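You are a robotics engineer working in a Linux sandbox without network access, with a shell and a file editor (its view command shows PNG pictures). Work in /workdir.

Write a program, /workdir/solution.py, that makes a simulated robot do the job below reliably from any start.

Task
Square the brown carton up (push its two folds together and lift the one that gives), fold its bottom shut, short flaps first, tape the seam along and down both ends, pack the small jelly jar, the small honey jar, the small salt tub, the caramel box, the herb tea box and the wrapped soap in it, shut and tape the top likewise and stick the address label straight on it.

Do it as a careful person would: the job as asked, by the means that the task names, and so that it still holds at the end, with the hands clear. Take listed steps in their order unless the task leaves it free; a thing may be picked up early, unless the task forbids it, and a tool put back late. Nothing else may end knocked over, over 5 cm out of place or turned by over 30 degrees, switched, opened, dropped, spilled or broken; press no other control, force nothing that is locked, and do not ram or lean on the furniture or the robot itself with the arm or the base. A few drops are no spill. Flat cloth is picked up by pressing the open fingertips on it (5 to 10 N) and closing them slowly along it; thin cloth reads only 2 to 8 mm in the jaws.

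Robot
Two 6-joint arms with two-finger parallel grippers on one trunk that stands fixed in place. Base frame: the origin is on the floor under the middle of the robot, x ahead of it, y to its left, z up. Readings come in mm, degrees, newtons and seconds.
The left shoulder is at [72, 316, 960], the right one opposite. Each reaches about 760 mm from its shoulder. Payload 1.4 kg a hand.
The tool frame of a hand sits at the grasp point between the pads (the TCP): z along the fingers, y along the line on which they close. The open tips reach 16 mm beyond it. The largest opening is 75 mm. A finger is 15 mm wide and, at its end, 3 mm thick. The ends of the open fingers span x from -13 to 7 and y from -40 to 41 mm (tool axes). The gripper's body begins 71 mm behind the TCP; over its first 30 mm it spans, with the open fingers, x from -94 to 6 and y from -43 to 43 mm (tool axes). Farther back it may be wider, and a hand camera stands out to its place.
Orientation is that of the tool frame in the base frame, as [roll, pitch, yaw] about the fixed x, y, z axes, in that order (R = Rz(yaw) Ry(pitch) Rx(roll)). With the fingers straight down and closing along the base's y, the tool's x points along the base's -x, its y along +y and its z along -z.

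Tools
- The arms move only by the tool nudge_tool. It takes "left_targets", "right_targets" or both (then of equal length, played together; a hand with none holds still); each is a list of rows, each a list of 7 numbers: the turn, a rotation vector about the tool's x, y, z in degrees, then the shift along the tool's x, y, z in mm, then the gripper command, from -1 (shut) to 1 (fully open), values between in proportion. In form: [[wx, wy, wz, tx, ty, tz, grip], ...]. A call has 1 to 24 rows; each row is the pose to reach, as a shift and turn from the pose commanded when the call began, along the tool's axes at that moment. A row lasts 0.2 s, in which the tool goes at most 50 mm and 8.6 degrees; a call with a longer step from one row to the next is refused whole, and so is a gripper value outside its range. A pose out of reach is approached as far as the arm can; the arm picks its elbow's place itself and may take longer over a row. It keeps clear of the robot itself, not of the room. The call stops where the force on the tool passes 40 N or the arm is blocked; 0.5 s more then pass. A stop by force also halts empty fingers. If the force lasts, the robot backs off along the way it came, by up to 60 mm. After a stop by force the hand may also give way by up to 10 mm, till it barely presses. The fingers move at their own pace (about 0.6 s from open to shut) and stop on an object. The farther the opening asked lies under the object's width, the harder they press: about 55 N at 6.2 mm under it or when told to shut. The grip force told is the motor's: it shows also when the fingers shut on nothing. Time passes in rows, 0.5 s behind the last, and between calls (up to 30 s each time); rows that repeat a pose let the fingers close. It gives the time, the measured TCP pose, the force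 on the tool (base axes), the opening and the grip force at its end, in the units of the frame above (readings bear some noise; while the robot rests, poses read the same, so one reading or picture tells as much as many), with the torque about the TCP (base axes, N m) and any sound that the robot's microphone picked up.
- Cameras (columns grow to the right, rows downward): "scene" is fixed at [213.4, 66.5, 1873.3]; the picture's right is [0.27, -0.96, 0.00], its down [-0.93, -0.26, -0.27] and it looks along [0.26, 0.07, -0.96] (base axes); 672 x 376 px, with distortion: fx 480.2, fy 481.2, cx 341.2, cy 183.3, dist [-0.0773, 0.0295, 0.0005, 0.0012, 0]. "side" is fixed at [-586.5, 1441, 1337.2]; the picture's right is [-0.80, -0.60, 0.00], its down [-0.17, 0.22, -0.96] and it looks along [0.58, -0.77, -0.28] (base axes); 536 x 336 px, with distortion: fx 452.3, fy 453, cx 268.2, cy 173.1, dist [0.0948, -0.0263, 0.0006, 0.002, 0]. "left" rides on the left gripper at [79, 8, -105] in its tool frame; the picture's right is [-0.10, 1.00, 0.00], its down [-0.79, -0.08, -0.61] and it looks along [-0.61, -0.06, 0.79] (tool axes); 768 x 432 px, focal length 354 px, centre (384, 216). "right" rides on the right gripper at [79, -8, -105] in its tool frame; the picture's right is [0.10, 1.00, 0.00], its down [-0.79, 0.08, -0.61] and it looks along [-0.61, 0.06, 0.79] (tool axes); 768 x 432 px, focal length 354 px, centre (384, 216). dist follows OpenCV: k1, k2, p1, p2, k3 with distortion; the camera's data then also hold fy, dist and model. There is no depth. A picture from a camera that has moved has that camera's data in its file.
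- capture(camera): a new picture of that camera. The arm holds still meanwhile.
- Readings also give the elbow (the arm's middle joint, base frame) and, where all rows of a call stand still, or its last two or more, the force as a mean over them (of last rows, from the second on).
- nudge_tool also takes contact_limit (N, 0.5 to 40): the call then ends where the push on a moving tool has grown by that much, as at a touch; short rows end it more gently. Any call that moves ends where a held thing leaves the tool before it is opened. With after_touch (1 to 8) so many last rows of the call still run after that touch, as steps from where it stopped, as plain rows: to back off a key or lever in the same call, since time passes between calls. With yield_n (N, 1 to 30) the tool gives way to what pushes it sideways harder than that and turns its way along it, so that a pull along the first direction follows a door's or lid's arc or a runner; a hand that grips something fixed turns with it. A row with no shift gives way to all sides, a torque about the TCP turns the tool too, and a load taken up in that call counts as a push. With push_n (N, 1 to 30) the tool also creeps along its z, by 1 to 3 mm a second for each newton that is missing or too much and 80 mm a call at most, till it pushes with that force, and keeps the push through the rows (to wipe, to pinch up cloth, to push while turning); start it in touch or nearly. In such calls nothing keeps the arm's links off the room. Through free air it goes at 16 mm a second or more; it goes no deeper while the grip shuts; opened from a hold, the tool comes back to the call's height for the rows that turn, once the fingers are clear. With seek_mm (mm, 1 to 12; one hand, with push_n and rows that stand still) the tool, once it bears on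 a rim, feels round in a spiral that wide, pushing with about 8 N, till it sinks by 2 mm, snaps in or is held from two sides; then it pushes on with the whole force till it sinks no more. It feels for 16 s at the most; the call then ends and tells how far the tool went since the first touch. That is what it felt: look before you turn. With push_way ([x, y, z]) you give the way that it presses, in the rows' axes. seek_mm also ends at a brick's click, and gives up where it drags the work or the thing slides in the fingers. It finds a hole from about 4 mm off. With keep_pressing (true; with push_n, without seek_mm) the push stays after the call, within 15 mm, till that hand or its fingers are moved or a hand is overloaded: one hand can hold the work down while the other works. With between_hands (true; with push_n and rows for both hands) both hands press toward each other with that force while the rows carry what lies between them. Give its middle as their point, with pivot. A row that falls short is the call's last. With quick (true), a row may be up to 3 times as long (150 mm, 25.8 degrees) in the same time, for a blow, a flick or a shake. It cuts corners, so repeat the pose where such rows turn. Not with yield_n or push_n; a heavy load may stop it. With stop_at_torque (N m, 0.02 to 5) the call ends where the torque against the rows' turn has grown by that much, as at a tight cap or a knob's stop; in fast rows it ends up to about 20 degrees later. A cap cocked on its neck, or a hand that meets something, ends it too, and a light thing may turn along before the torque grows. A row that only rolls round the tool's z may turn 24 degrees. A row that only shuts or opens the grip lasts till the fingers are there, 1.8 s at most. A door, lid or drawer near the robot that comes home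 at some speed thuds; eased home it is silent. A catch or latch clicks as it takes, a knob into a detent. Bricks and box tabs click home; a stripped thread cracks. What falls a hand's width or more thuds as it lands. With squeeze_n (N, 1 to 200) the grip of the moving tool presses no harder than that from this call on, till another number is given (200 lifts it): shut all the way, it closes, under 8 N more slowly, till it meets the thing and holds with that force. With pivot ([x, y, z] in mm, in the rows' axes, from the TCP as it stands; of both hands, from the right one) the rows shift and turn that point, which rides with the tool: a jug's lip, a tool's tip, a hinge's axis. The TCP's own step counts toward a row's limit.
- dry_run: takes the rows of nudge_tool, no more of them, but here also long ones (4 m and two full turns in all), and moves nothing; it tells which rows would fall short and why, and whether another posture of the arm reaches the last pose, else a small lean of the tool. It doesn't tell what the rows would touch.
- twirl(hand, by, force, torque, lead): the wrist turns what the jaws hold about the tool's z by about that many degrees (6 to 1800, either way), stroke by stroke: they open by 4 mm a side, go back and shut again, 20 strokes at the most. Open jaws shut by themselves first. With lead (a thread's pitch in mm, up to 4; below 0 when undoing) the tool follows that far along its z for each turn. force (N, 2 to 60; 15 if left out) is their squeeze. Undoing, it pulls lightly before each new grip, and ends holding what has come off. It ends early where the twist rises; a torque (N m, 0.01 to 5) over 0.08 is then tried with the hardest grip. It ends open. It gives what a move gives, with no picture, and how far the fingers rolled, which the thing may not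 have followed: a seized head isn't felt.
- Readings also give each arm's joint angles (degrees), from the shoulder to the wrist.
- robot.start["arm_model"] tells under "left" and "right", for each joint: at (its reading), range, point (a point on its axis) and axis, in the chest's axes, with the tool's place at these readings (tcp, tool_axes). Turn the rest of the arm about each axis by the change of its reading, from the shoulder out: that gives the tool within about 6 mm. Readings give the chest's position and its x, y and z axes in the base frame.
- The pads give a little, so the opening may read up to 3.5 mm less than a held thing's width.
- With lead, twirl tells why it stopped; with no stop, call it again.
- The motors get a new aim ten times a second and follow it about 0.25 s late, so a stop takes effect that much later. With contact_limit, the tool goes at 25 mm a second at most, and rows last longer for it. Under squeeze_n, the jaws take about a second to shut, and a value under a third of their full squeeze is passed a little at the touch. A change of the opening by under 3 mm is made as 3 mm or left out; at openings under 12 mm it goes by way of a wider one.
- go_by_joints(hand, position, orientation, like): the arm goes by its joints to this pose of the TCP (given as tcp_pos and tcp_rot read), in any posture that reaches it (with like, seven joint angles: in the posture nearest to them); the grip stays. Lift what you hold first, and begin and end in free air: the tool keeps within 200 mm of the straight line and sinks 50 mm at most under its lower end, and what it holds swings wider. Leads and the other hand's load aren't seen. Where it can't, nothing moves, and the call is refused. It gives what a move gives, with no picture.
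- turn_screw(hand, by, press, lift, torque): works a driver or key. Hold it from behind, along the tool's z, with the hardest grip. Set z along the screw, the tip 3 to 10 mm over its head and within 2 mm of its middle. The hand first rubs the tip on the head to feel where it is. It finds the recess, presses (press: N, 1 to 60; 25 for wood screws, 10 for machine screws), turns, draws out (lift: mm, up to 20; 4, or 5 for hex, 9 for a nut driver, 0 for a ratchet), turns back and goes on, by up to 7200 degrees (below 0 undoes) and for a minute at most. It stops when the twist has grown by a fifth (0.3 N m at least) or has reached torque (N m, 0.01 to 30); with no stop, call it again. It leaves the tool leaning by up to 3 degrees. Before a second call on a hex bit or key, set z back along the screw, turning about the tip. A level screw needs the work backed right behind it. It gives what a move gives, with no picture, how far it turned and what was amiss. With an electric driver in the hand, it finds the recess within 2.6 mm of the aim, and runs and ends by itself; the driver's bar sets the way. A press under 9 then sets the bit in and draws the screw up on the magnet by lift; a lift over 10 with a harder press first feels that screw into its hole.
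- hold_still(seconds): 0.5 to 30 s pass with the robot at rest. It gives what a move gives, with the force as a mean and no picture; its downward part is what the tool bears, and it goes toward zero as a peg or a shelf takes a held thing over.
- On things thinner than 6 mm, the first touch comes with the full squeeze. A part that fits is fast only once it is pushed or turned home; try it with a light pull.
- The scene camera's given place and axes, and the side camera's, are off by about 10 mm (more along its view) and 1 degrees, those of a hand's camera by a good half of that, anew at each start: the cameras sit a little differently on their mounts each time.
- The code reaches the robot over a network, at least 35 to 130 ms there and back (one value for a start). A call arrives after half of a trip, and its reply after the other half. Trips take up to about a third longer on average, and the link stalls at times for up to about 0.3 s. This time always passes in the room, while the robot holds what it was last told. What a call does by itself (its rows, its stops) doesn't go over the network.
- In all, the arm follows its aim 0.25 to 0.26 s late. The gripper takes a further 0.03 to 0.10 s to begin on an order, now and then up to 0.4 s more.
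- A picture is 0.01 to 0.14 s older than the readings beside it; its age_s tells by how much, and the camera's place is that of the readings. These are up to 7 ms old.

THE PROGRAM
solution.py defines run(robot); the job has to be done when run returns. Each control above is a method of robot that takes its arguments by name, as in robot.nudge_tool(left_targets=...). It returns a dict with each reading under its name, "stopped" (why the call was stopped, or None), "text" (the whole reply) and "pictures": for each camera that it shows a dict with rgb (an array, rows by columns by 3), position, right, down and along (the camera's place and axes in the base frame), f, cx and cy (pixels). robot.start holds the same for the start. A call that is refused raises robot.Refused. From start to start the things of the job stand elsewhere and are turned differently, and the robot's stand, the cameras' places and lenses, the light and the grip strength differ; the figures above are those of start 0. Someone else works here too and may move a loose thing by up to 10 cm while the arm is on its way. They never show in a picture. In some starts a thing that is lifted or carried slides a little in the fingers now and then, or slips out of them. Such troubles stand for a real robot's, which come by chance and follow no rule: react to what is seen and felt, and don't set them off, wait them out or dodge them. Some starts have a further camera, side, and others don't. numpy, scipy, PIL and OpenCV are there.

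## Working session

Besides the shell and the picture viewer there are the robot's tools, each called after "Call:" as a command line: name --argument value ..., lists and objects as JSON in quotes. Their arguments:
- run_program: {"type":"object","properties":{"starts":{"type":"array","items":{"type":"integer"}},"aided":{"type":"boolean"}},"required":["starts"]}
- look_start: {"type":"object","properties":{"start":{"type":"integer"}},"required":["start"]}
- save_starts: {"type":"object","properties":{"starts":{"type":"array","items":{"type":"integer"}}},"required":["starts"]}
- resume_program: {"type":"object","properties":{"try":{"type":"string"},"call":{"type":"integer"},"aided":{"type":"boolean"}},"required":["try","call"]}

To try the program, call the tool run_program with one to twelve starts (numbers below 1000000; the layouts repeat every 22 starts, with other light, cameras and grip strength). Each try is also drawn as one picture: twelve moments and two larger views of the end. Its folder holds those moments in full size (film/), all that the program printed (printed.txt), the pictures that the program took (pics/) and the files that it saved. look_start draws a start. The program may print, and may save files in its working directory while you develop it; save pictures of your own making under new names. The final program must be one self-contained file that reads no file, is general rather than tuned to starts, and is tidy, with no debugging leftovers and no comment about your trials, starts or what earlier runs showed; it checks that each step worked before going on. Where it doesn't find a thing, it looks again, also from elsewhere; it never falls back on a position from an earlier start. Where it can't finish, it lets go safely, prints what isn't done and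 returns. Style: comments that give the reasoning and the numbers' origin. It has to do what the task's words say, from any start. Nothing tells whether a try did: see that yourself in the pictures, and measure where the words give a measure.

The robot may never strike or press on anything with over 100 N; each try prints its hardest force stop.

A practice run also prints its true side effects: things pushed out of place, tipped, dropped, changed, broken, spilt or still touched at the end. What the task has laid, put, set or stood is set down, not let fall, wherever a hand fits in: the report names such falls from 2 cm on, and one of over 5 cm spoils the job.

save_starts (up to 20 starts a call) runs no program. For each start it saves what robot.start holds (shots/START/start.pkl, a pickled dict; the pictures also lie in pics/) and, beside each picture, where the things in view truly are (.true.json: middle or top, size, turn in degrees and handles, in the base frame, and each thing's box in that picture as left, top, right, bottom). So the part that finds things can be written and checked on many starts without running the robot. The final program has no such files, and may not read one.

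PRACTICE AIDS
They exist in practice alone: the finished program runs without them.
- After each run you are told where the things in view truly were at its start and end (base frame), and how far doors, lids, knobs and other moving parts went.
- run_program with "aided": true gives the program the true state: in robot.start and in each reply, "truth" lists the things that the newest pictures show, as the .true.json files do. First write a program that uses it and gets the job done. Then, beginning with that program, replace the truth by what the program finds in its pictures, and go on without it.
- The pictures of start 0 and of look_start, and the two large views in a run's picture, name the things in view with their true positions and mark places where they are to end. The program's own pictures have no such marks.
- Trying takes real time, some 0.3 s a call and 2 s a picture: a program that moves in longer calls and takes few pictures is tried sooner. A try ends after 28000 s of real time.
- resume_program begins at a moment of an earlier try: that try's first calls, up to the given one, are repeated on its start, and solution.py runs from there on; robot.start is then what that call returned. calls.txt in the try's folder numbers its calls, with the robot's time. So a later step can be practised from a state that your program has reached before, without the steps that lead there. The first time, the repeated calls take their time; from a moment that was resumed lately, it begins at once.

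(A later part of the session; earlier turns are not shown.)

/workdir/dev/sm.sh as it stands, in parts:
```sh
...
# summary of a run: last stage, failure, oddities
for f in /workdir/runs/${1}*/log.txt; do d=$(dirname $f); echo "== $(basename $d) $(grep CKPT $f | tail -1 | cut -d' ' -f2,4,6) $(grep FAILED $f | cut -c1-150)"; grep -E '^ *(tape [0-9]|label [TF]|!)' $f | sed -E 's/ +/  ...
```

```bash
cd /workdir; cat src/k_pack.py src/l_label.py
```

```text
# =====================================================================================
# Packing. The hand has to go 12 cm down between the standing flaps. Each arm fills the row along its own
# long wall, with its camera outside that flap. The ends of a row are reached by setting the item down
# tilted: let go, it settles outward. The low soap needs the whole hand inside.
# =====================================================================================
FLOOR = 8.0  # the top of the shut flaps
# Each item's place along the seam and left of it, and the camera's heading against the seam.
CELLS = {'jelly jar': (76, 42, 90), 'honey jar': (-72, 42, 90), 'salt tub': (2, 46, 90),
         'caramel box': (-72, -42, -90), 'herb tea box': (70, -42, -90), 'soap': (0, -30, 180)}


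def climb(x, steps, merit):
    """Improves x by these steps, one or two at a time, for as long as merit(rows of x) grows."""
    moves = np.r_[np.zeros((1, len(x))), np.diag(steps), -np.diag(steps)]
    moves = np.unique((moves[:, None] + moves).reshape(-1, len(x)), axis=0)
    best = -np.inf
    while (merits := merit(x + moves)).max() > best + 0.01:
        x, best = x + moves[merits.argmax()], merits.max()
    return x, best


def lining(bot):
    """What the hand may meet in the carton."""
    walls, flaps, _ = bot.carton.panels(bot.carton.x)
    return walls + flaps + [block(local(bot.carton.x, (a, n, FLOOR + size[2] / 2)), size / 2, rot(Z, bot.carton.x[2]))
                            for a, n, size in bot.packed]


def stowing(bot, arm, item, lean, width):
    """The best way to stand the item near its cell: its merit, the place, and the pinch and tool axes at release."""
    carton, blocks, cell = bot.carton, lining(bot), V(*CELLS[item.name])

    def poses(x):  # x: place (2), the camera's heading, the tilt of the item's top (2), the height of release
        tilt = np.c_[x[:, 3:5], 0 * x[:, 0]] @ rot(Z, carton.x[2]).T + 1e-6 * X
        T, edge = rv(np.cross(Z, tilt)), unit(tilt) * width / 2
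        foot = local(carton.x, np.c_[x[:, :2], FLOOR + abs(x[:, 5])])
        pinch = foot + edge + np.einsum('kij,kj->ki', T, Z * (item.size[2] - DEPTH) - edge)
        return foot, pinch, T @ rv(Z * (carton.x[2] + x[:, 2:3] + 180)) @ tool(lean)

    def merit(x):
        foot, pinch, Rs = poses(x)
        hand = bot.rate(arm, (pinch - Rs @ PINCH)[:, None], Rs[:, None], width + 8, blocks, 8, False, ((), ()), 2)
        tilt = norm(x[:, 3:5])
        return hand + 2 * np.minimum(distance(foot + Z * 20, blocks) - item.size[0] / 2, 4) - 0.25 * norm(x[:, :2] - cell[:2]) \
            - abs(x[:, 2] - cell[2]) * (0.02 if item.round else 0.2) - 0.1 * tilt - 2 * np.maximum(tilt - 22, 0) \
            - 0.3 * abs(x[:, 5]) - 3 * np.maximum(abs(x[:, 5]) - 12, 0)

    starts = [np.r_[cell, -cell[0] / 4, across, 4] for across in (-10, 0, 10)]
    x, best = max((climb(x, (2, 2, 5, 2, 2, 2), merit) for x in starts), key=lambda found: found[1])
    DEV['x'] = x
    return (best, x[:2], *(part[0] for part in poses(x[None])[1:]))


def way_out(bot, arm, item, pinch, R, gap):
    """Poses from the release up to where the item clears the flaps. The hand leans as its reach requires."""
    ways, blocks = [(pinch, R), (pinch - R[:, 2] * 20, R)], lining(bot)
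    shifts, turns = grid((-7, 0, 7), (-7, 0, 7), [22]), grid((-5, 0, 5), (-5, 0, 5), [0])
    shifts, turns = np.repeat(shifts, 9, 0), np.tile(turns, (9, 1))
    while ways[-1][0][2] < bot.carton.top[2] + FLAP + item.size[2]:
        ps, Rs = ways[-1][0] + shifts, rv(turns) @ ways[-1][1]
        merit = bot.rate(arm, (ps - Rs @ PINCH)[:, None], Rs[:, None], gap, blocks, 15, False, ((), ()))
        i = (merit - 0.1 * norm(shifts * LEVEL) - 0.1 * norm(turns)).argmax()
        ways.append((ps[i], Rs[i]))
    return ways


def stow(bot, item):
    arm, carton, rated = hand_for(bot, item), bot.carton, {}

    def merit(R):
        key = round(np.degrees(np.arcsin(-R[2, 0]))), round(width_in(item, R))
        if key not in rated:
            rated[key] = stowing(bot, arm, item, *key)[0]
        return rated[key]

    def merits():
        Rs = grips(item)
        Rs = Rs[abs(Rs[:, 2, 0]) < sind(25)]
        return Rs, rate_grips(bot, arm, item, Rs, item.p), V(*map(merit, Rs))

    def choose():
        Rs, taking, placing = merits()
        return Rs[(taking + placing).argmax()]

    def way_in():
        R = item.grasp[0]
        width = width_in(item, R)
        m, place, pinch, R = stowing(bot, arm, item, np.degrees(np.arcsin(-R[2, 0])), width)
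        LOG('   stow', item.name, round(m), DEV['x'])
        return place, way_out(bot, arm, item, pinch, R, width + 8)[::-1]

    if merits()[1].max() < 22:  # the steep hand doesn't get at it where it stands
        set_aside(bot, item, packing_zone(bot))
    take(bot, arm, item, choose)
    width = width_in(item, item.grasp[0])
    hover(bot, carton, lambda: {arm: way_in()[1][0]}, None, PINCH, [bot.other(arm)])
    place, ways = way_in()
    if arm.gap > width - 8:
        bot.play({arm: arm.plan(ways, PINCH, step=16)})
    short = arm.at(PINCH)[2] - ways[-1][0][2]
    LOG('   short', round(short), 'gap', arm.gap)
    arm.load = arm.held = item.holder = None
    bot.play({arm: arm.plan([(None, None, opening(width + 9))])}, squeeze_n=200)
    bot.play({arm: arm.plan(ways[-2::-1], PINCH, step=25)})
    bot.packed.append((*place, item.size))
    it(bot)


def packing_zone(bot):
    return [block(local(bot.carton.x, 0 * X), (150, 130, 99), rot(Z, bot.carton.x[2]))]


def pack(bot):
    bot.packed = []
    for name in CELLS:
        item = next(item for item in bot.items if item.name == name)
        while (first := easiest(bot, [item])) is not item:
            set_aside(bot, first, packing_zone(bot) + [block(item.p, (70, 70, 99))])
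        watch(bot, bot.other(hand_for(bot, item)))
        stow(bot, item)
    watch(bot, *bot.arms)
# =====================================================================================
# The label. It is taken by the end that overhangs its feeder, and laid along one long flap as the instructions show.
# =====================================================================================
FREE = 99.0  # its length beyond the fingertips
SAG = 13.0  # how much steeper than the fingers it hangs
SPOT = V(0, 33, 0)  # its middle on the carton's top


def label_axes(az, lean, side):
    return frame(toward(az) * cosd(lean) - Z * sind(lean), side * Z)


def take_label(bot):
    """Takes the label over the carton. Tells on which side of the hand its face is."""
    L, label, carton = bot.left, bot.label, bot.carton

    def way(lean, side):
        p, d = local(label.x, (57 - FREE, 0, label.height)), toward(label.x[2])
        return V(p - d * 28 + Z * 8, p - d * 18, p, p + d * 15 + Z * 60, p + d * 15 + Z * 110), label_axes(label.x[2], lean, side)

    def merit(lean, side):
        ps, R = way(lean, side)
        return bot.rate(L, (ps - R @ TIP)[None], R, 36, bot.obstacles(label))[0] - 0.3 * lean

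    for _ in range(3):
        lean, side = max(((lean, side) for lean in range(15, 46, 5) for side in (1, -1)), key=lambda choice: merit(*choice))
        hover(bot, label, lambda: {L: (way(lean, side)[0][0], way(lean, side)[1])}, opening(36), TIP)
        ps, R = way(lean, side)
        bot.play({L: L.plan([(p, R) for p in ps[1:3]], TIP, step=10)})
        bot.play({L: L.plan([(None, None, -1)])}, squeeze_n=200)
        bot.play({L: L.plan([(p,) for p in ps[3:]], TIP, step=12)})
        L.held = V(*[(*(TIP + V(x, 0, z)), 22) for x in (-20, 20) for z in (20, 50, 80)])
        hover(bot, carton, lambda: {L: (over_label(carton, 30 + SAG) + Z * 25, label_axes(carton.x[2], 30, side))}, None, TIP,
              [bot.right])
        total, count = sightings([bot.look()], white, local(label.x, label.probes()[0][0]))
        LOG('   feeder', total.sum(), count.sum())
        if total.sum() <= 0.3 * count.sum():
            return side
        L.held = None
    raise Failed('the label did not come off its feeder')


def on_top(carton, along, left=0, up=0):
    """A point given from the middle of the label's place."""
    return carton.top + rot(Z, carton.x[2]) @ (SPOT + V(along, left, up))


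def over_label(carton, slope):
    """The fingertips' place when the label's far end is on its spot and the label rises from there at this slope."""
    return on_top(carton, 57 - FREE * cosd(slope), up=3 + FREE * sind(slope))


def lay_label(bot, side):
    """The far end touches first. From then on the fingers come down round it, so that the label neither drags nor buckles.

    The right fingertips hold it while the left ones slip off.
    """
    L, R, carton = bot.left, bot.right, bot.carton
    lt(bot, 'scene', 'right')
    bot.play({L: L.plan([(over_label(carton, slope), label_axes(carton.x[2], 30, side)) for slope in (30 + SAG, 35, 26, 17, 9, 2)],
                        TIP, rows=3)})
    L.held = None
    A = R.reaching(leaning(30, carton.x[2] + 120, carton.x[2] - 60), on_top(carton, 40), on_top(carton, 40, up=35), point=TIP)
    bot.go(R, on_top(carton, 40, up=35), A, -1, point=TIP)
    bot.play({R: R.plan([(on_top(carton, 40), None, None, -2 * Z), (None, None, None, -8 * Z)], TIP, rows=3)})
    bot.move(L, over_label(carton, 2) + Z * 6, grip=opening(14), point=TIP, rows=3)
    bot.move(L, over_label(carton, 2) + Z * 8 - toward(carton.x[2]) * 45, point=TIP, step=8)
    lift(bot, L, R, height=30)
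    lt(bot, 'scene', 'left')


def rub_label(bot, side):
    """Rubs the label on in lines as wide as a finger. That would drag the carton, so the right hand weighs it down."""
    L, R, carton = bot.left, bot.right, bot.carton
    A, drag, spot = label_axes(carton.x[2], 45, side), -2 * toward(carton.x[2]), on_top(carton, 75, -75)
    bot.move(R, spot + Z * 25, R.reaching(R.aim[1], spot, point=TIP), point=TIP)
    bot.play({R: R.plan([(spot, None, None, -2 * Z), (None, None, None, -18 * Z)], TIP, rows=3)})
    spot = R.at(TIP)
    for left in (0, 15, -15, 30, -30):
        bot.move(L, on_top(carton, 52, left, 18), A, -1, point=TIP)
        bot.play({L: L.plan([(on_top(carton, 52, left, 1), A, None, -Z), (None, None, None, -5 * Z)]
                            + [(on_top(carton, along, left, 1), None, None, drag - 5 * Z) for along in (25, 0, -25, -52)]
                            + [(on_top(carton, -58, left, 18), None, None, 0 * X)], TIP, rows=2)})
        if norm(R.at(TIP) - spot) > 10:
            break
    lift(bot, L, R, height=40)
    watch(bot, L, R)
    lt(bot, 'scene', 'left', 'right')


def stick_label(bot):
    shove(bot, bot.places['top'], 60)
    side = take_label(bot)
    lay_label(bot, side)
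    rub_label(bot, side)
    follow(bot, bot.carton, None, *bot.arms)
    stuck = Label(bot.carton.top[2] - TABLE)
    seen = stuck.confirm([bot.look(camera) for camera in (None, *bot.arms)], [], on_top(bot.carton, 0) * LEVEL + Z * bot.carton.x[2])
    LOG('   label', seen, stuck.support, stuck.x - bot.carton.x[:3])
    if not seen or abs(stuck.x[2] - bot.carton.x[2]) > 8:
        raise Failed('the label does not lie straight on the carton')
```

```bash
cd /workdir; cat src/d_things.py
```

```text
# =====================================================================================
# The things of the job. Sizes are measured; colour classes take
# warm = (r - b) / sum, green = (2 g - r - b) / sum and the brightness, all against the table.
# =====================================================================================
def card(warm, green, bright):
    return ramp(warm, 0.04, 0.18)


def lit_card(warm, green, bright):
    return np.clip(warm * bright / 0.22, 0, 1.3)


def brown(warm, green, bright):
    return np.minimum(ramp(warm, 0.05, 0.11), ramp(abs(green), 0.11, 0.07))


def vivid(warm, green, bright):
    return ramp(np.hypot(warm, green), 0.03, 0.17)


def grey(warm, green, bright):
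    return np.minimum(ramp(np.hypot(warm, green), 0.07, 0.035), ramp(bright, 1.7, 1.3))


def gold(warm, green, bright):
    return np.minimum(ramp(warm, 0.07, 0.13), ramp(green, 0.045, 0.085))


def amber(warm, green, bright):
    return np.minimum(ramp(warm, 0.15, 0.25), ramp(green, -0.03, 0.01))


def orange(warm, green, bright):
    return np.minimum(ramp(warm, 0.22, 0.3), ramp(abs(green + 0.07), 0.09, 0.05))


def red(warm, green, bright):
    return ramp(green, -0.12, -0.22)


def blue(warm, green, bright):
    return ramp(warm, -0.05, -0.16)


def leaf(warm, green, bright):
    return ramp(green - warm, 0.03, 0.13)


def white(warm, green, bright):
    return np.minimum(ramp(bright, 0.95, 1.65), ramp(np.hypot(warm, green), 0.13, 0.07))


def dark(warm, green, bright):
    return np.minimum(ramp(bright, 0.9, 0.7), ramp(warm, 0.0, -0.06))


LONG, SHORT, FLAP, CARD = 220.0, 150.0, 76.0, 4.0
HALF = SHORT / 2 + CARD  # from the seam to a long wall's outside
RIM = {'a': 47.0, 'n': 50.5}  # the flaps' creases over the walls' middle: short and long flaps
FLAPS = ('a+', 'a-', 'n+', 'n-')


class Carton(Thing):
    """x: the walls' middle (2), the long walls' heading, the walls' angle (90 is square), 4 flap angles.

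    a runs along the long walls and n across them; a flap is named by the side that it hangs on.
    Lying on a long wall or on end, it has the flaps at work toward the robot; otherwise they are on top.
    """
    spread = V(25, 25, 10, 10, 6, 6, 6, 6)
    reaches, enough = (20, 14, 10, 7, 5, 3), (0.45, 60)

    def __init__(self, x, state):
        super().__init__('carton', card, np.array(x, float))
        self.state = state  # 'lying', 'on flaps', 'on end' or 'upright'

    def placed(self, x):
        """The middle and the axes: along the long walls, across them, toward the flaps at work."""
        a = toward(x[2])
        if self.state == 'lying':
            return V(x[0], x[1], TABLE + CARD + SHORT / 2 * sind(x[3])), a, Z, np.cross(a, Z)
        if self.state == 'on end':
            return V(x[0], x[1], TABLE + CARD + LONG / 2), Z, np.cross(Z, a), -a
        return V(x[0], x[1], TABLE + RIM['n'] + (FLAP if self.state == 'on flaps' else CARD)), a, np.cross(Z, a), Z

    def panels(self, x):
        """Blocks for the walls, the flaps at work and the other flaps."""
        middle, a, n, w = self.placed(x)
        d = n * sind(x[3]) + a * cosd(x[3])
        walls, flaps, lower = [], [], []
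        for key, angle in zip(FLAPS, x[4:]):
            sign, rim = (1 if key[1] == '+' else -1), RIM[key[0]]
            run, length, shift = (d, SHORT, a * LONG / 2) if key[0] == 'a' else (a, LONG, d * SHORT / 2)
            out = np.cross(run, w)
            out = out * np.sign(out @ shift) * sign
            wall = middle + sign * shift + out * CARD / 2
            walls.append(block(wall, (length / 2, rim, CARD / 2), np.c_[run, w, out]))
            for group, up, t in ((flaps, w, angle), (lower, -w, 90 * (self.state in ('on end', 'upright')))):
                reach, face = up * cosd(t) - out * sind(t), up * sind(t) + out * cosd(t)
                hinge = wall + up * rim - out * CARD / 2
                group.append(block(hinge + reach * FLAP / 2 + face * CARD / 2,
                                   (length / 2 - 3, FLAP / 2, CARD / 2), np.c_[run, reach, face]))
        return walls, flaps, lower

    def parts(self, x):
        return [corners(b) for group in self.panels(x) for b in group]

    def blocks(self):
        return sum(self.panels(self.x), [])

    @property
    def yaws(self):
        return self.x[2] + np.arange(-48, 49, 8)

    def probes(self):
        walls, flaps, lower = self.panels(np.r_[0, 0, 0, self.x[3:]])
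        inside = np.concatenate([corners(block(b[0], b[1] * V(.8, .7, 0), b[2]))[::2] for b in walls + lower])
        outside = np.concatenate([corners(b) for b in walls]) * V(1.35, 1.45, 0)
        if self.state == 'lying':
            outside = grid((-145, 145), (-100, 0, 100), [0])
        if self.state == 'on end':
            outside = grid((-110, -40, 30), (-115, 115), [220])
        return [(inside - Z * TABLE, card, 1), (outside[::4 if len(outside) > 8 else 1], card, 0)]

    @property
    def top(self):
        """The middle of the face that the shut flaps make."""
        return self.placed(self.x)[0] + Z * (RIM['n'] + 2)

    def expect(self, **angles):
        """Sets flap angles, named far (a+), near (a-), left (n+) and right (n-)."""
        for name, angle in angles.items():
            self.x[4 + ('far', 'near', 'left', 'right').index(name)] = angle


class Sheet(Thing):
    """The upper faces of the flat carton. Its cut edges lie in shadow, so these give the sharper outline."""
    spread = V(40, 40, 10)
    reaches, enough = (20, 14, 8, 5, 3), (0.3, 60)
    yaws = np.arange(-150, -29, 6)

    def __init__(self, x=None):
        super().__init__('flat carton', lit_card, x)

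    def parts(self, x):
        a = toward(x[2])  # to the right; the short wall lies on the left and slopes down to its fold
        faces = []
        for u0, u1, w0, w1 in ((-185, -35, -47, 47), (-35, 185, -50.5, 50.5), (-182, -39, 47, 123),
                               (-182, -39, -123, -47), (-31, 181, 50.5, 126.5), (-31, 181, -126.5, -50.5)):
            faces.append(np.array([V(x[0], x[1], TABLE + 13 + min(u + 35, 0) * 0.035) + a * u + np.cross(Z, a) * w
                                   for u in (u0, u1) for w in (w0, w1)]))
        return faces

    def blocks(self):
        return [block(self.p + Z * 7, (185, 127, 7), rot(Z, self.x[2]))]

    def probes(self):
        inside = grid(np.linspace(-165, 165, 6), np.linspace(-108, 108, 4), [10])
        outside = np.r_[grid((-205, 205), (-90, 0, 90), [5]), grid(np.linspace(-150, 150, 4), (-147, 147), [5])]
        return [(inside, card, 1), (outside, card, 0)]


def ring(radius, z, count=8):
    return toward(np.arange(count) * 360 / count) * radius + Z * z


def rim(half_length, half_width, z):
    u, w = np.linspace(-half_length, half_length, 9), np.linspace(-half_width, half_width, 7)
    return np.r_[grid(u, w[[0, -1]], [z]), grid(u[[0, -1]], w, [z])]


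def local(x, points):
    """Points given in a thing's own axes (heights over the table), in the base frame."""
    return V(x[0], x[1], TABLE) + np.asarray(points, float) @ rot(Z, x[2]).T


# Length, width and height, whether it is round, the colour of its top and that of its sides.
GOODS = {'herb tea box': (V(50, 50, 64), False, leaf, leaf), 'jelly jar': (V(52, 52, 62), True, gold, red),
         'salt tub': (V(50, 50, 60), True, brown, blue), 'caramel box': (V(52, 40, 60), False, vivid, orange),
         'honey jar': (V(52, 52, 62), True, gold, amber), 'soap': (V(54, 42, 34), False, white, None)}


class Item(Thing):
    def __init__(self, name):
        self.size, self.round, self.top, self.side = GOODS[name]
        super().__init__(name, vivid if self.side else white)
        self.weight, self.holder = 1.5 if self.round else 0.7, None
        self.turns = (0,) if self.round else range(0, 90 if self.size[0] == self.size[1] else 180, 30)

    def solid(self, x):
        length, width, height = self.size
        if self.round:
            return local(x, np.r_[ring(width / 2, 0, 20), ring(width / 2, height - 12, 20), ring(24, height, 20)])
        return local(x, grid((-length / 2, length / 2), (-width / 2, width / 2), (0, height)))

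    def parts(self, x):
        # The soap's sides are as grey as the table: only its top stands out.
        return [self.solid(x) if self.side else self.solid(x)[1::2]]

    def bulk(self):
        return [self.solid(self.x)]

    def blocks(self):
        return [block(self.p + Z * self.size[2] / 2, self.size / 2, rot(Z, self.x[2]))]

    def probes(self):
        height = self.size[2]
        return [(ring(13, height, 6), self.top, 1), (ring(50, height), self.top, 0), (ring(60, 0), grey, 1)] \
            + [(ring(20, 12), self.side, 1)] * bool(self.side)


class Gun(Thing):
    """x: the middle of the handle and the heading from there toward the roller. It lies on its side."""
    AXIS = 29.0  # the height of its middle plane
    yaws = np.arange(0, 360, 8)

    def __init__(self, x=None):
        super().__init__('tape gun', vivid, x)

    def parts(self, x):
        handle = np.r_[grid((-55, 69), (-12, 12), (17, 43)), grid((-55, 69), (-8, 8), (13, 47))]
        return [local(x, handle), local(x, np.r_[ring(53.5, 4, 24), ring(53.5, 55, 24)] + V(132, 25, 0))]

    def bulk(self):
        return self.parts(self.x) + [local(self.x, grid((190, 247), (-46, 0), (4, 54)))]

    def blocks(self):
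        return [block(local(self.x, middle), half, rot(Z, self.x[2])) for middle, half in
                (((10, 0, 29), (66, 12, 17)), ((133, 20, 29), (54, 59, 29)), ((215, -23, 29), (33, 24, 29)))]

    def probes(self):
        return [(grid((-45, 0, 45), [0], [38]), red, 1), (ring(22, 54, 6) + V(133, 25, 0), red, 1),
                (np.r_[grid((-45, 0, 45), (-30, 30), [38]), ring(47, 54) + V(133, 25, 0)], red, 0)]


class Label(Thing):
    """x: the label's middle on its feeder, and the heading from its free end to its far end."""
    yaws = np.arange(-60, 61, 8)

    def __init__(self, height=75.0):
        super().__init__('label', white)
        self.height = height

    def parts(self, x):
        return [local(x, grid((-57, 57), (-38, 38), [self.height]))]

    def bulk(self):
        return [corners(b) for b in self.blocks()]

    def blocks(self):
        return [block(local(self.x, (26, 0, 37.5)), (59, 60, 37.5), rot(Z, self.x[2])),
                block(local(self.x, (-40, 0, 74)), (17, 38, 1), rot(Z, self.x[2]))]

    def probes(self):
        return [(grid((-50, -15, 15, 50), (-30, 30), [self.height]), white, 1),
                (np.r_[grid((-5, 30, 65), (-49, 49), [self.height]), grid([70], (-25, 0, 25), [self.height])], dark, 1)]


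class Board(Thing):
    """The card of instructions, 410 x 300, which leans back by 30 degrees. x: its foot's middle and facing."""
    yaws = np.arange(-16, 17, 4)
    LEAN = rot(Y, 30)

    def __init__(self):
        super().__init__('instruction board', brown)

    def face(self, points):
        return V(*[(0, -u, w) for u, w in points]) @ self.LEAN.T + Z * 8

    def parts(self, x):
        return [local(x, self.face([(u, w) for u in (-205, 205) for w in (0, 300)]))]

    def blocks(self):
        return [block(local(self.x, self.face([(0, 150)])[0] + X * 40), (40, 205, 150), rot(Z, self.x[2]) @ self.LEAN)]

    def probes(self):
        drawn = [(u + d, w) for u, w in ((-152, 213), (-52, 222), (48, 226), (148, 228), (-150, 128), (-52, 138),
                                         (48, 120), (-100, 32), (100, 62)) for d in (-15, 15)]
        blank = [(u, w) for u in (-105, 0, 100) for w in (130, 225)] + [(u, w) for u in (-150, -50, 50, 150)
                                                                        for w in (90, 178)] + [(0, 50), (150, 135)]
        return [(self.face(drawn), brown, 1), (self.face(blank), brown, 0)]

    def bulk(self):
        return []

    def confirm(self, views, others, pose):
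        self.x = pose
        return self.score > 0.3


def locate(bot, views, thing, near=None, within=130):
    """Searches the table, or the part round `near`, and fits the best match. Tells whether it is convincing."""
    xs, ys = (np.arange(230, 960, 10), np.arange(-650, 800, 10)) if near is None else \
        (np.arange(c - within, c + within + 1, 10) for c in near[:2])
    poses, score = search(views, thing.probes(), xs, ys, thing.yaws, bot.obstacles(thing))
    before, trials = thing.x, [(False, 0, 0, thing.x)]
    for _ in range(3):
        pose, thing.score = poses[score.argmax()], score.max()
        if thing.score < 0.015 or max(trial[:2] for trial in trials) > (True, thing.enough[0] + 0.12):
            break
        for turn in thing.turns:
            thing.x = before
            trials.append((thing.confirm(views, bot.things, pose + Z * turn), thing.support, thing.found, thing.x))
        score = score * (norm((poses - pose) * V(1, 1, 2 * (len(thing.yaws) > 1))) > 40)
    good, thing.support, thing.found, x = max(trials, key=lambda trial: trial[:2])
    thing.x = x if good else before
    return good


def find_fence(views):
    """The y at which the grey table ends on the right. A fence may stand right there."""
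    ys = np.arange(-440, -800, -10.0)
    points = grid(np.arange(430, 800, 20), ys, [TABLE]).reshape(-1, len(ys), 3)
    total, count = (a.sum(0) for a in sightings(views, grey, points))
    share = total / (count + 1)
    return ys[np.cumsum(share - 0.45).argmax()]
```

```bash
cd /workdir; grep -h -i -E "slip|left the|thud" runs/09[4-9]*/log.txt runs/1*/log.txt | cut -c1-150 | sort | uniq -c | head -20; grep -c "take<" runs/09[46]*/log.txt | tr '\n' ' ' | sed 's/runs\///g; s/\/log.txt//g'; cat dev/sm.sh; sed -n '/CKPT pack/,/CKPT slide/p' runs/094_start11/log.txt | grep -E "ITEMS|short|stow [a-z]+ [a-z]" | cut -c1-250 | tail -13
```

```text
      1    ! 38 stopped in row 4 (right hand): the held thing left the tool; the commanded pose is now the measured one stopped in row 4 (right hand): the hel
      1    ! 45 stopped in row 4 (right hand): the held thing left the tool; the commanded pose is now the measured one stopped in row 4 (right hand): the hel
      1    ! 54 stopped in row 4 (right hand): the held thing left the tool; the commanded pose is now the measured one stopped in row 4 (right hand): the hel
094_start0:3 094_start10:6 094_start11:21 094_start12:3 094_start2:9 094_start3:9 094_start4:11 094_start5:6 094_start6:3 094_start7:9 094_start8:6 094_start9:3 096_start1:6 096_start13:6 096_start14:12 096_start15:3 096_start16:6 096_start17:3 096_start18:6 096_start19:6 096_start20:9 096_start21:9 096_start5:7 096_start9:6 #!/bin/bash
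# summary of a run: last stage, failure, oddities
for f in /workdir/runs/${1}*/log.txt; do d=$(dirname $f); echo "== $(basename $d) $(grep CKPT $f | tail -1 | cut -d' ' -f2,4,6) $(grep FAILED $f | cut -c1-150)"; grep -E '^ *(tape [0-9]|label [TF]|!)' $f | sed -E 's/ +/ /g' | cut -c1-100 | head -${2:-6}; done
      ITEMS cin [475.0, 2.0, 728.0] jelly[66 45 30] t0 salt [ 3 42 27] t4 honey[-65  36  30] t0
   stow caramel box 37 [-72. -42. -90.  16.  12.   0.]
   stow caramel box 37 [-72. -42. -90.  16.  12.   0.]
   stow caramel box 37 [-72. -42. -90.  16.  14.   0.]
   short 5 gap 51.0
      ITEMS cin [475.0, 2.0, 728.0] jelly[66 45 30] t0 salt [ 3 42 27] t4 caram[-73 -39  29] t0 honey[-65  36  30] t0
   stow herb tea box 37 [ 68.  -38.  -90.  -13.5  -2.    0. ]
   stow herb tea box 37 [ 68.  -38.  -90.  -13.5  -2.    0. ]
   stow herb tea box 37 [ 70.  -38.  -90.  -13.5  -2.    0. ]
   short 6 gap 48.2
      ITEMS cin [475.0, 2.0, 728.0] herb [ 60 -36  31] t0 jelly[66 45 30] t0 salt [ 3 42 27] t4 caram[-73 -39  29] t0 honey[-65  36  30] t0
   short 14 gap 41.8
      ITEMS cin [474.0, 0.0, 728.0] herb [ 60 -35  31] t0 jelly[66 46 30] t0 salt [ 4 43 27] t4 caram[-73 -38  29] t0 honey[-65  38  30] t0 soap[ -4 -25  13] t0
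```

```bash
cd /workdir; sed -n 1,308p src/c_see.py
```

```text
# =====================================================================================
# Seeing. Things are unions of convex parts, and their outlines are fitted to colour edges.
# The same fit, with the arms' errors set free, calibrates the arms and the cameras.
# =====================================================================================
FULL = 190  # colour classes are kept as bytes, with room for a third more than a full match


class View:
    """One picture, scaled so that the grey table reads (1, 1, 1), and its camera's place."""

    def __init__(self, picture, bot, arm=None):
        self.K = np.array([[picture['f'], 0, picture['cx']],
                           [0, picture.get('fy', picture['f']), picture['cy']], [0, 0, 1.0]])
        raw = np.asarray(picture['rgb'], np.uint8)
        if picture.get('dist') is not None:
            raw = cv2.undistort(raw, self.K, np.asarray(picture['dist'], float))
        self.raw, self.arm, self.maps = raw, arm, {}
        u, _, vt = np.linalg.svd(np.c_[picture['right'], picture['down'], picture['along']])
        self.told = np.asarray(picture['position'], float), u @ vt
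        self.postures = [(a, a.joints(), a.gap) for a in bot.arms]
        if arm:
            q = arm.joints()
            self.q, self.gap, self.torque = q - PLAY * arm.lag / STICTION, arm.gap, arm.torque(q, arm.push)
            p, R, _ = forward(arm.side, q)
            self.mount = R.T @ (self.told[0] - p), R.T @ self.told[1]
        self.error = arm.error if arm else bot.scene_error
        self.place()
        self.grey = self.table_grey(bot.greys.setdefault(arm.name if arm else 'scene', []))

    @property
    def rgb(self):
        return cv2.GaussianBlur(self.raw.astype(np.float32), (0, 0), 0.7) / self.grey

    def pose(self, error):
        if not self.arm:
            return self.told[0] + error[:3], rv(error[3:]) @ self.told[1]
        p, R, _ = forward(self.arm.side, self.q + error[OFFSET] + error[FLEX] * self.torque)
        T, shift = self.arm.foot(error)
        return T @ (p + R @ (self.mount[0] + error[CAM_SHIFT])) + shift, T @ R @ rv(error[CAM_TURN]) @ self.mount[1]

    def place(self):
        """Takes up the present calibration, and marks what the robot itself hides."""
        self.eye, self.axes = self.pose(self.error)
        self.hidden = np.where(self.raw.max(-1) == 0, 1, 0).astype(np.uint8)
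        for arm, q, gap in self.postures:
            middles, radii = arm.balls(q, gap)
            skip = HAND_BALLS if arm is self.arm else 0
            for pixel, depth, r in zip(*self.project(middles[skip:]), radii[skip:]):
                if depth > 1.5 * r and abs(pixel).max() < 3000:
                    cv2.circle(self.hidden, tuple(map(int, pixel)), int(self.K[0, 0] * (r + 10) / depth), 1, -1)
        if self.arm:
            g = self.gap / 2
            finger = [(7, g - 2, 19), (7, g + 5, 19), (-12, g - 2, 17), (-26, g - 2, -20), (-92, g - 2, -50),
                      (8, g + 32, -50), (8, g + 32, -72), (8, g - 2, -72)]
            slides = [(x, y, z) for x in (8, -94) for y in (-g - 30, g + 30) for z in (-60, -72)]
            for part in (V(*finger), V(*finger) * V(1, -1, 1), V(*slides)):
                Q = (part - self.mount[0] - self.error[CAM_SHIFT]) @ self.mount[1] @ self.K.T
                fill(self.hidden, Q[:, :2] / Q[:, 2:])

    def project(self, points):
        Q = (points - self.eye) @ self.axes @ self.K.T
        return Q[..., :2] / np.maximum(Q[..., 2:], 1), Q[..., 2]

    def ray(self, pixels):
        return np.c_[pixels, np.ones(len(pixels))] @ np.linalg.inv(self.K).T @ self.axes.T

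    def sample(self, image, points):
        """The picture's values at these points, and which of the points are in sight."""
        pixels, depth = self.project(points)
        height, width = self.hidden.shape
        u, v = np.rint(np.clip(pixels, -1, 2000)).astype(int).T
        u, v = u.T, v.T
        seen = (depth > 30) & (u >= 0) & (v >= 0) & (u < width) & (v < height)
        u, v = u * seen, v * seen
        return image[v, u], seen & (self.hidden[v, u] == 0)

    def table_grey(self, known):
        """The table's colour. A camera keeps its cast, so a picture with little table in it takes that of the others."""
        rgb, seen = self.sample(self.raw, grid(np.arange(330, 760, 8), np.arange(-540, 640, 8), [TABLE]))
        rgb = rgb[seen] + 1.0
        dull = rgb[(np.ptp(rgb, axis=1) < 0.22 * rgb.max(1)) & (rgb.max(1) > 50)]
        if len(dull) > 100:
            known.append(np.median(dull, 0))
        return np.float32(known[-1] if len(dull) > 100 else np.median(known or self.raw.reshape(-1, 3), 0))

    def map(self, colour):
        """How well each pixel fits a colour class, from 0 to FULL."""
        if colour not in self.maps:
            r, g, b = np.moveaxis(self.rgb, -1, 0)
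            total = r + g + b + 0.3  # the constant keeps the grain of dark pixels out
            self.maps[colour] = (FULL * colour((r - b) / total, (2 * g - r - b) / total, total / 3.3)).astype(np.uint8)
        return self.maps[colour]


def sightings(views, colour, points):
    """The sum of a colour class over the views that show each point, and their number."""
    samples = [view.sample(view.map(colour), points) for view in views]
    return sum(value * seen / FULL for value, seen in samples), sum(seen for _, seen in samples)


def fill(image, pixels):
    hull = cv2.convexHull(np.clip(pixels * 4, -30000, 30000).astype(np.int32))
    cv2.fillConvexPoly(image, hull, 1, shift=2)


def ramp(x, zero, one):
    return np.clip((x - zero) / (one - zero), 0, 1)


class Thing:
    """Something to be seen: x holds its pose, `spread` how far a fit may expect to move each entry."""
    spread = V(25, 25, 15)
    reaches, enough = (12, 8, 5, 3), (0.45, 15)  # for a fit: the search widths, and the least support and points
    yaws, turns = (0,), (0,)  # the headings that a search tries, and those that the fits after it add

    def __init__(self, name, colour, x=None):
        self.name, self.colour, self.x = name, colour, x
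        self.support = 0.0  # the share of its visible outline that the last fit found
        self.found = 0  # the number of outline points that it found

    @property
    def p(self):
        return V(self.x[0], self.x[1], TABLE)

    def parts(self, x):
        raise NotImplementedError

    def bulk(self):
        """The parts that can hide other things."""
        return self.parts(self.x)

    def confirm(self, views, others, pose):
        """Fits the outline from this pose on, and tells whether enough of it was there."""
        self.x = pose if self.x is None else np.r_[pose, self.x[3:]]
        fit(views, [self], others, self.reaches)
        return self.support > self.enough[0] and self.found > self.enough[1]


def outline(view, thing, others):
    """Points every 5 px on the thing's outline: the corners they lie between, pixels, normals."""
    shape = view.hidden.shape
    own, hidden = np.zeros(shape, np.uint8), view.hidden.copy()
    for other in others:
        if other is not thing and other.x is not None:
            for part in other.bulk():
                pixels, depth = view.project(part)
                if depth.min() > 20:
                    fill(hidden, pixels + 3 * unit(pixels - pixels.mean(0)))
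    rows, first = [], 0
    for part in thing.parts(thing.x):
        pixels, depth = view.project(part)
        if depth.min() > 20:
            fill(own, pixels)
            hull = cv2.convexHull(pixels.astype(np.float32), returnPoints=False)[:, 0]
            for i, j in zip(hull, np.roll(hull, -1)):
                edge = pixels[j] - pixels[i]
                count = min(int(norm(edge) / 5 + 0.6), 200)
                if count:
                    t = (np.arange(count) + 0.5) / count
                    normal = unit(V(edge[1], -edge[0]))
                    # Even steps in the picture are uneven along the edge itself.
                    rows.append(np.c_[np.full((count, 2), (first + i, first + j)),
                                      t * depth[i] / (t * depth[i] + (1 - t) * depth[j]),
                                      pixels[i] + t[:, None] * edge, np.tile(normal, (count, 1))])
        first += len(part)
    rows = np.concatenate(rows) if rows else np.zeros((0, 7))
    rows = rows[(rows[:, 3:5] > 6).all(1) & (rows[:, 3:5] < V(*shape[::-1]) - 7).all(1)]
    u, v = np.rint(rows[:, 3:5] + 2.5 * rows[:, 5:]).astype(int).T
    return rows[(own[v, u] == 0) & (hidden[v, u] == 0)], hidden


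def find_edges(image, hidden, rows, reach):
    """For each outline point, how far out along its normal the colour steps down, and how much."""
    half = max(2.0, reach / 3)
    steps = np.arange(-reach - half, reach + half + 0.01, half / 4)
    grid = (rows[:, None, 3:5] + rows[:, None, 5:] * steps[:, None]).astype(np.float32)
    values = cv2.remap(image, grid[..., 0], grid[..., 1], cv2.INTER_LINEAR)
    blind = cv2.remap(hidden, grid[..., 0], grid[..., 1], cv2.INTER_NEAREST, borderValue=1)
    window = np.lib.stride_tricks.sliding_window_view
    drop = window(values, 9, 1) @ V(1, 1, 1, 1, 0, -1, -1, -1, -1) / (4 * FULL) * (window(blind, 9, 1).max(-1) == 0)
    steps = steps[4:-4]
    k = (drop * (1 - 0.3 * abs(steps) / reach)).argmax(1)
    i, inner = np.arange(len(k)), k.clip(1, len(steps) - 2)
    a, b, c = drop[i, inner - 1], drop[i, inner], drop[i, inner + 1]
    offset = steps[inner] + half / 4 * np.clip(0.5 * (a - c) / np.minimum(a - 2 * b + c, -1e-6), -1, 1)
    return offset, b * (k == inner)


SCENE_SPREAD = V(8, 8, 15, 0.8, 0.8, 0.8)  # the scene camera is told to about 10 mm and 1 degree
SHAKE = V(1, 1, 1, 0.15, 0.15, 0.15)  # what calibration leaves of one picture's own error


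def fit(views, things, others=(), reaches=(12, 8, 5, 3, 3), calibrate=False, spread=None):
    """Gauss-Newton fit of the things' poses, with the edges searched ever nearer (px)."""
    cameras = {v.arm: v.error for v in views} if calibrate else {}
    errors = list(cameras.values())
    shakes = [np.zeros(6) for _ in views]
    for t in things:
        t.x = np.array(t.x, float)
    unknown = errors + [t.x for t in things] + shakes
    sigma = np.concatenate([arm.spread if arm else SCENE_SPREAD for arm in cameras]
                           + [t.spread if spread is None else spread for t in things] + [SHAKE] * len(views))
    first = dict(zip(map(id, unknown), np.cumsum([0] + [len(u) for u in unknown])))
    prior = np.concatenate([arm.usual if arm else np.zeros(6) for arm in cameras] + unknown[len(errors):])

    def columns(u):
        return slice(first[id(u)], first[id(u)] + len(u))

    for reach in reaches:
        H, g = np.diag(sigma ** -2.0), (prior - np.concatenate(unknown)) / sigma ** 2
        points = [np.concatenate(t.parts(t.x)) for t in things]
        slopes = [np.stack([(np.concatenate(t.parts(t.x + 0.1 * d)) - P) / 0.1 for d in np.eye(len(t.x))], -1)
                  for t, P in zip(things, points)]
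        counts = np.zeros((len(things), 2))
        for view, shake in zip(views, shakes):
            eye, axes = view.pose(view.error)
            view.eye, view.axes = eye + shake[:3], rv(shake[3:]) @ axes
            if calibrate:
                moved = [view.pose(view.error + 0.01 * d) for d in np.eye(len(view.error))]
                sway = np.array([np.r_[e - eye, rotvec(a @ axes.T)] for e, a in moved]).T / 0.01
            for thing, P, dP, count in zip(things, points, slopes, counts):
                rows, hidden = outline(view, thing, others)
                if len(rows) < 3:
                    continue
                zoom = view.K[0, 0] / norm(thing.p - view.eye)  # px per mm
                offset, drop = find_edges(view.map(thing.colour), hidden, rows, max(3, reach * min(1, 1.5 * zoom)))
                i, j, t = rows[:, 0].astype(int), rows[:, 1].astype(int), rows[:, 2:3]
                sight = P[i] * (1 - t) + P[j] * t - view.eye
                n = rows[:, 5:]
                pull = np.c_[n, -(n * rows[:, 3:5]).sum(1)] @ view.K @ view.axes.T / (sight @ view.axes[:, 2:])
                J = np.zeros((len(rows), len(prior)))
                J[:, columns(thing.x)] = np.einsum('ni,nik->nk', pull, dP[i] * (1 - t[..., None]) + dP[j] * t[..., None])
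                J[:, columns(shake)] = -np.c_[pull, np.radians(np.cross(sight, pull))]
                if calibrate:
                    J[:, columns(view.error)] = J[:, columns(shake)] @ sway
                scale = max(1.0, reach / 3)
                weight = ramp(drop, 0.15, 0.45) / (scale ** 2 + offset ** 2)
                H += J.T @ (J * weight[:, None])
                g += J.T @ (weight * offset)
                count += ((drop > 0.2) & (abs(offset) < 2)).sum(), len(rows)
        step = np.linalg.solve(H, g)
        for u in unknown:
            u += step[columns(u)]
    for arm in filter(None, cameras):
        arm.recalibrate()
    for view in views:
        view.eye, view.axes = view.pose(view.error)
    doubt = np.sqrt(np.diag(np.linalg.inv(H)))
    for thing, (found, tried) in zip(things, counts):
        thing.found, thing.support, thing.doubt = int(found), found / max(tried, 1), doubt[columns(thing.x)]


def search(views, probes, xs, ys, yaws, taken=()):
    """Scores poses on a grid by probes: groups of (points in the thing's axes, colour, wanted 1 or 0).

    Each group gives the mean agreement over all sightings of its points; the worst group counts most.
    """
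    poses = np.stack(np.meshgrid(xs, ys, yaws, indexing='ij'), -1).reshape(-1, 3).astype(float)
    score = np.ones(len(poses))
    for box in taken:
        score *= block_distance(poses * LEVEL + Z * box[0][2], box) > 12
    alive = np.nonzero(score)[0]
    for points, colour, wanted in probes if len(alive) else ():
        for some in np.array_split(alive, len(alive) // 8000 + 1):
            along = toward(poses[some, 2])[:, None]
            world = (poses[some, None] * LEVEL + along * points[:, :1]
                     + np.cross(Z, along) * points[:, 1:2] + Z * (TABLE + points[:, 2:]))
            total, count = (a.sum(1) for a in sightings(views, colour, world))
            score[some] *= (total if wanted else count - total) / (count + 0.3 * len(points))
        keep = score[alive] > 0.25 * score[alive].max()
        score[alive[~keep]] = 0
        alive = alive[keep]
        if not len(alive):
            break
    return poses, score


def grid(xs, ys, zs):
    return np.stack(np.meshgrid(xs, ys, zs, indexing='ij'), -1).reshape(-1, 3).astype(float)


def find_mount(arm, views):
    """Where the camera sits on the hand, from the two open fingertips.

    They are what stays dark in all pictures. Their ends lie at (4.3, +-39, 16) in tool axes.
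    """
    grey = np.max([v.rgb.mean(-1) for v in views], 0)
    dark = (grey < 0.5 * (np.percentile(grey[300:350, 150:620], 20) + np.median(grey[110:150, 220:550])))
    count, labels = cv2.connectedComponents(dark.astype(np.uint8))
    tips = []
    for x0, x1 in ((220, 384), (384, 550)):
        finger = np.bincount(labels[260:300, x0:x1].ravel(), minlength=count + 1)[1:].argmax() + 1
        ys, xs = np.nonzero(labels[:, x0:x1] == finger)
        if len(ys):
            tips.append((x0 + xs[ys <= ys.min() + 2].mean(), ys.min() - 1.0, 1))
    if len(tips) == 2:
        view = views[0]
        rays = unit(V(*tips) @ np.linalg.inv(view.K).T @ view.mount[1].T)
        across = [np.eye(3) - np.outer(r, r) for r in rays]
        ends = [V(4.3, k * (view.gap / 2 + 1.5), 16) for k in (-1, 1)]
        eye = np.linalg.solve(sum(across), sum(A @ e for A, e in zip(across, ends)))
        if norm(eye - view.mount[0]) < 40 and max(norm(A @ (e - eye)) for A, e in zip(across, ends)) < 1.5:
            arm.error[CAM_SHIFT] = arm.usual[CAM_SHIFT] = eye - view.mount[0]
            arm.spread[CAM_SHIFT] = 0.7
            return True
    return False
```

```bash
cd /workdir; f=$(grep -l "left the tool" runs/09[4-9]*/log.txt); echo $f; for x in $f; do grep -B5 -A3 "left the tool" $x | sed -E 's/\[ +/[/g; s/ +/ /g; s/\. / /g; s/\.\]/]/g' | cut -c1-130 | head -32; done
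```

```text
runs/094_start4/log.txt runs/096_start5/log.txt
#33 t57 go<take | r [311 -231 825] e[-4 1 0] f[0 0.3 -2.1] g75
 anchored [1.6 0.2 1.7 -0.6 0.3 1.4] 58
 saw caramel box [315 -233 134] moved 1 sup 1.00/83 sc 0.06 cpu 0.1 err [-0.3 4 -0.1] 
#36 t60 take<set_aside | r [312 -232 754] e[-2 1 -1] f[-0.1 0.1 -1.9] g75
#37 t63 take<set_aside | r [312 -233 753] e[-3 1 -2] f[-0.1 0.1 -1.2] g39
 ! 38 stopped in row 4 (right hand): the held thing left the tool; the commanded pose is now the measured one stopped in row 4 (ri
#38 t66 take<set_aside | r [316 -232 836] e[0 0 0] f[-0 0 -0] g10
#39 t67 take<set_aside | r [313 -234 834] e[-1 -1 -1] f[0.1 -0.2 0.8] g75
#40 t68 go<take | r [313 -234 824] e[-1 -1 -1] f[0.3 0.5 -1.9] g75
 anchored [-0.2 0.8 0.5 -0.4 0.3 -0.2] 68
 saw caramel box [318 -231 131] moved 4 sup 1.00/83 sc 0.06 cpu 0.0 err [-0.3 4.8 0.1] 
#43 t70 take<set_aside | r [316 -232 756] e[-2 -1 1] f[0.1 0.9 -4 ] g75
#44 t73 take<set_aside | r [316 -232 755] e[-2 0 0] f[0.1 0.6 -2.9] g40
 ! 45 stopped in row 4 (right hand): the held thing left the tool; the commanded pose is now the measured one stopped in row 4 (ri
#45 t76 take<set_aside | r [321 -232 838] e[0 0 0] f[0 0 -0] g21
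#46 t78 take<set_aside | r [316 -231 834] e[-2 0 -1] f[0.4 0.5 -1.7] g75
#47 t78 go<take | r [316 -231 824] e[-1 0 -1] f[0 0.6 -2.9] g75
 saw flat carton [399 -27 -71] moved 1 sup 0.85/346 sc 0.00 cpu 0.2 err [-0.1 3 0.4] 
#50 t89 go<take | r [317 -275 824] e[-2 0 -1] f[-0.1 -0.6 -3 ] g75
 saw caramel box [321 -275 98] moved 1 sup 0.93/67 sc 0.06 cpu 0.1 err [0.8 4.2 -0.1] 
#52 t91 take<set_aside | r [319 -275 755] e[-2 0 0] f[-0.1 -0.5 -3.4] g75
#53 t93 take<set_aside | r [318 -275 754] e[-3 0 -1] f[-0 -0.5 -2.6] g51
 ! 54 stopped in row 4 (right hand): the held thing left the tool; the commanded pose is now the measured one stopped in row 4 (ri
#54 t95 take<set_aside | r [321 -277 837] e[0 0 0] f[0 -0 0] g35
#55 t97 take<set_aside | r [321 -274 835] e[0 1 0] f[0.1 0 -1.2] g75
#56 t98 go<take | r [319 -274 824] e[-2 1 -1] f[-0 -0.2 -2.2] g75
```

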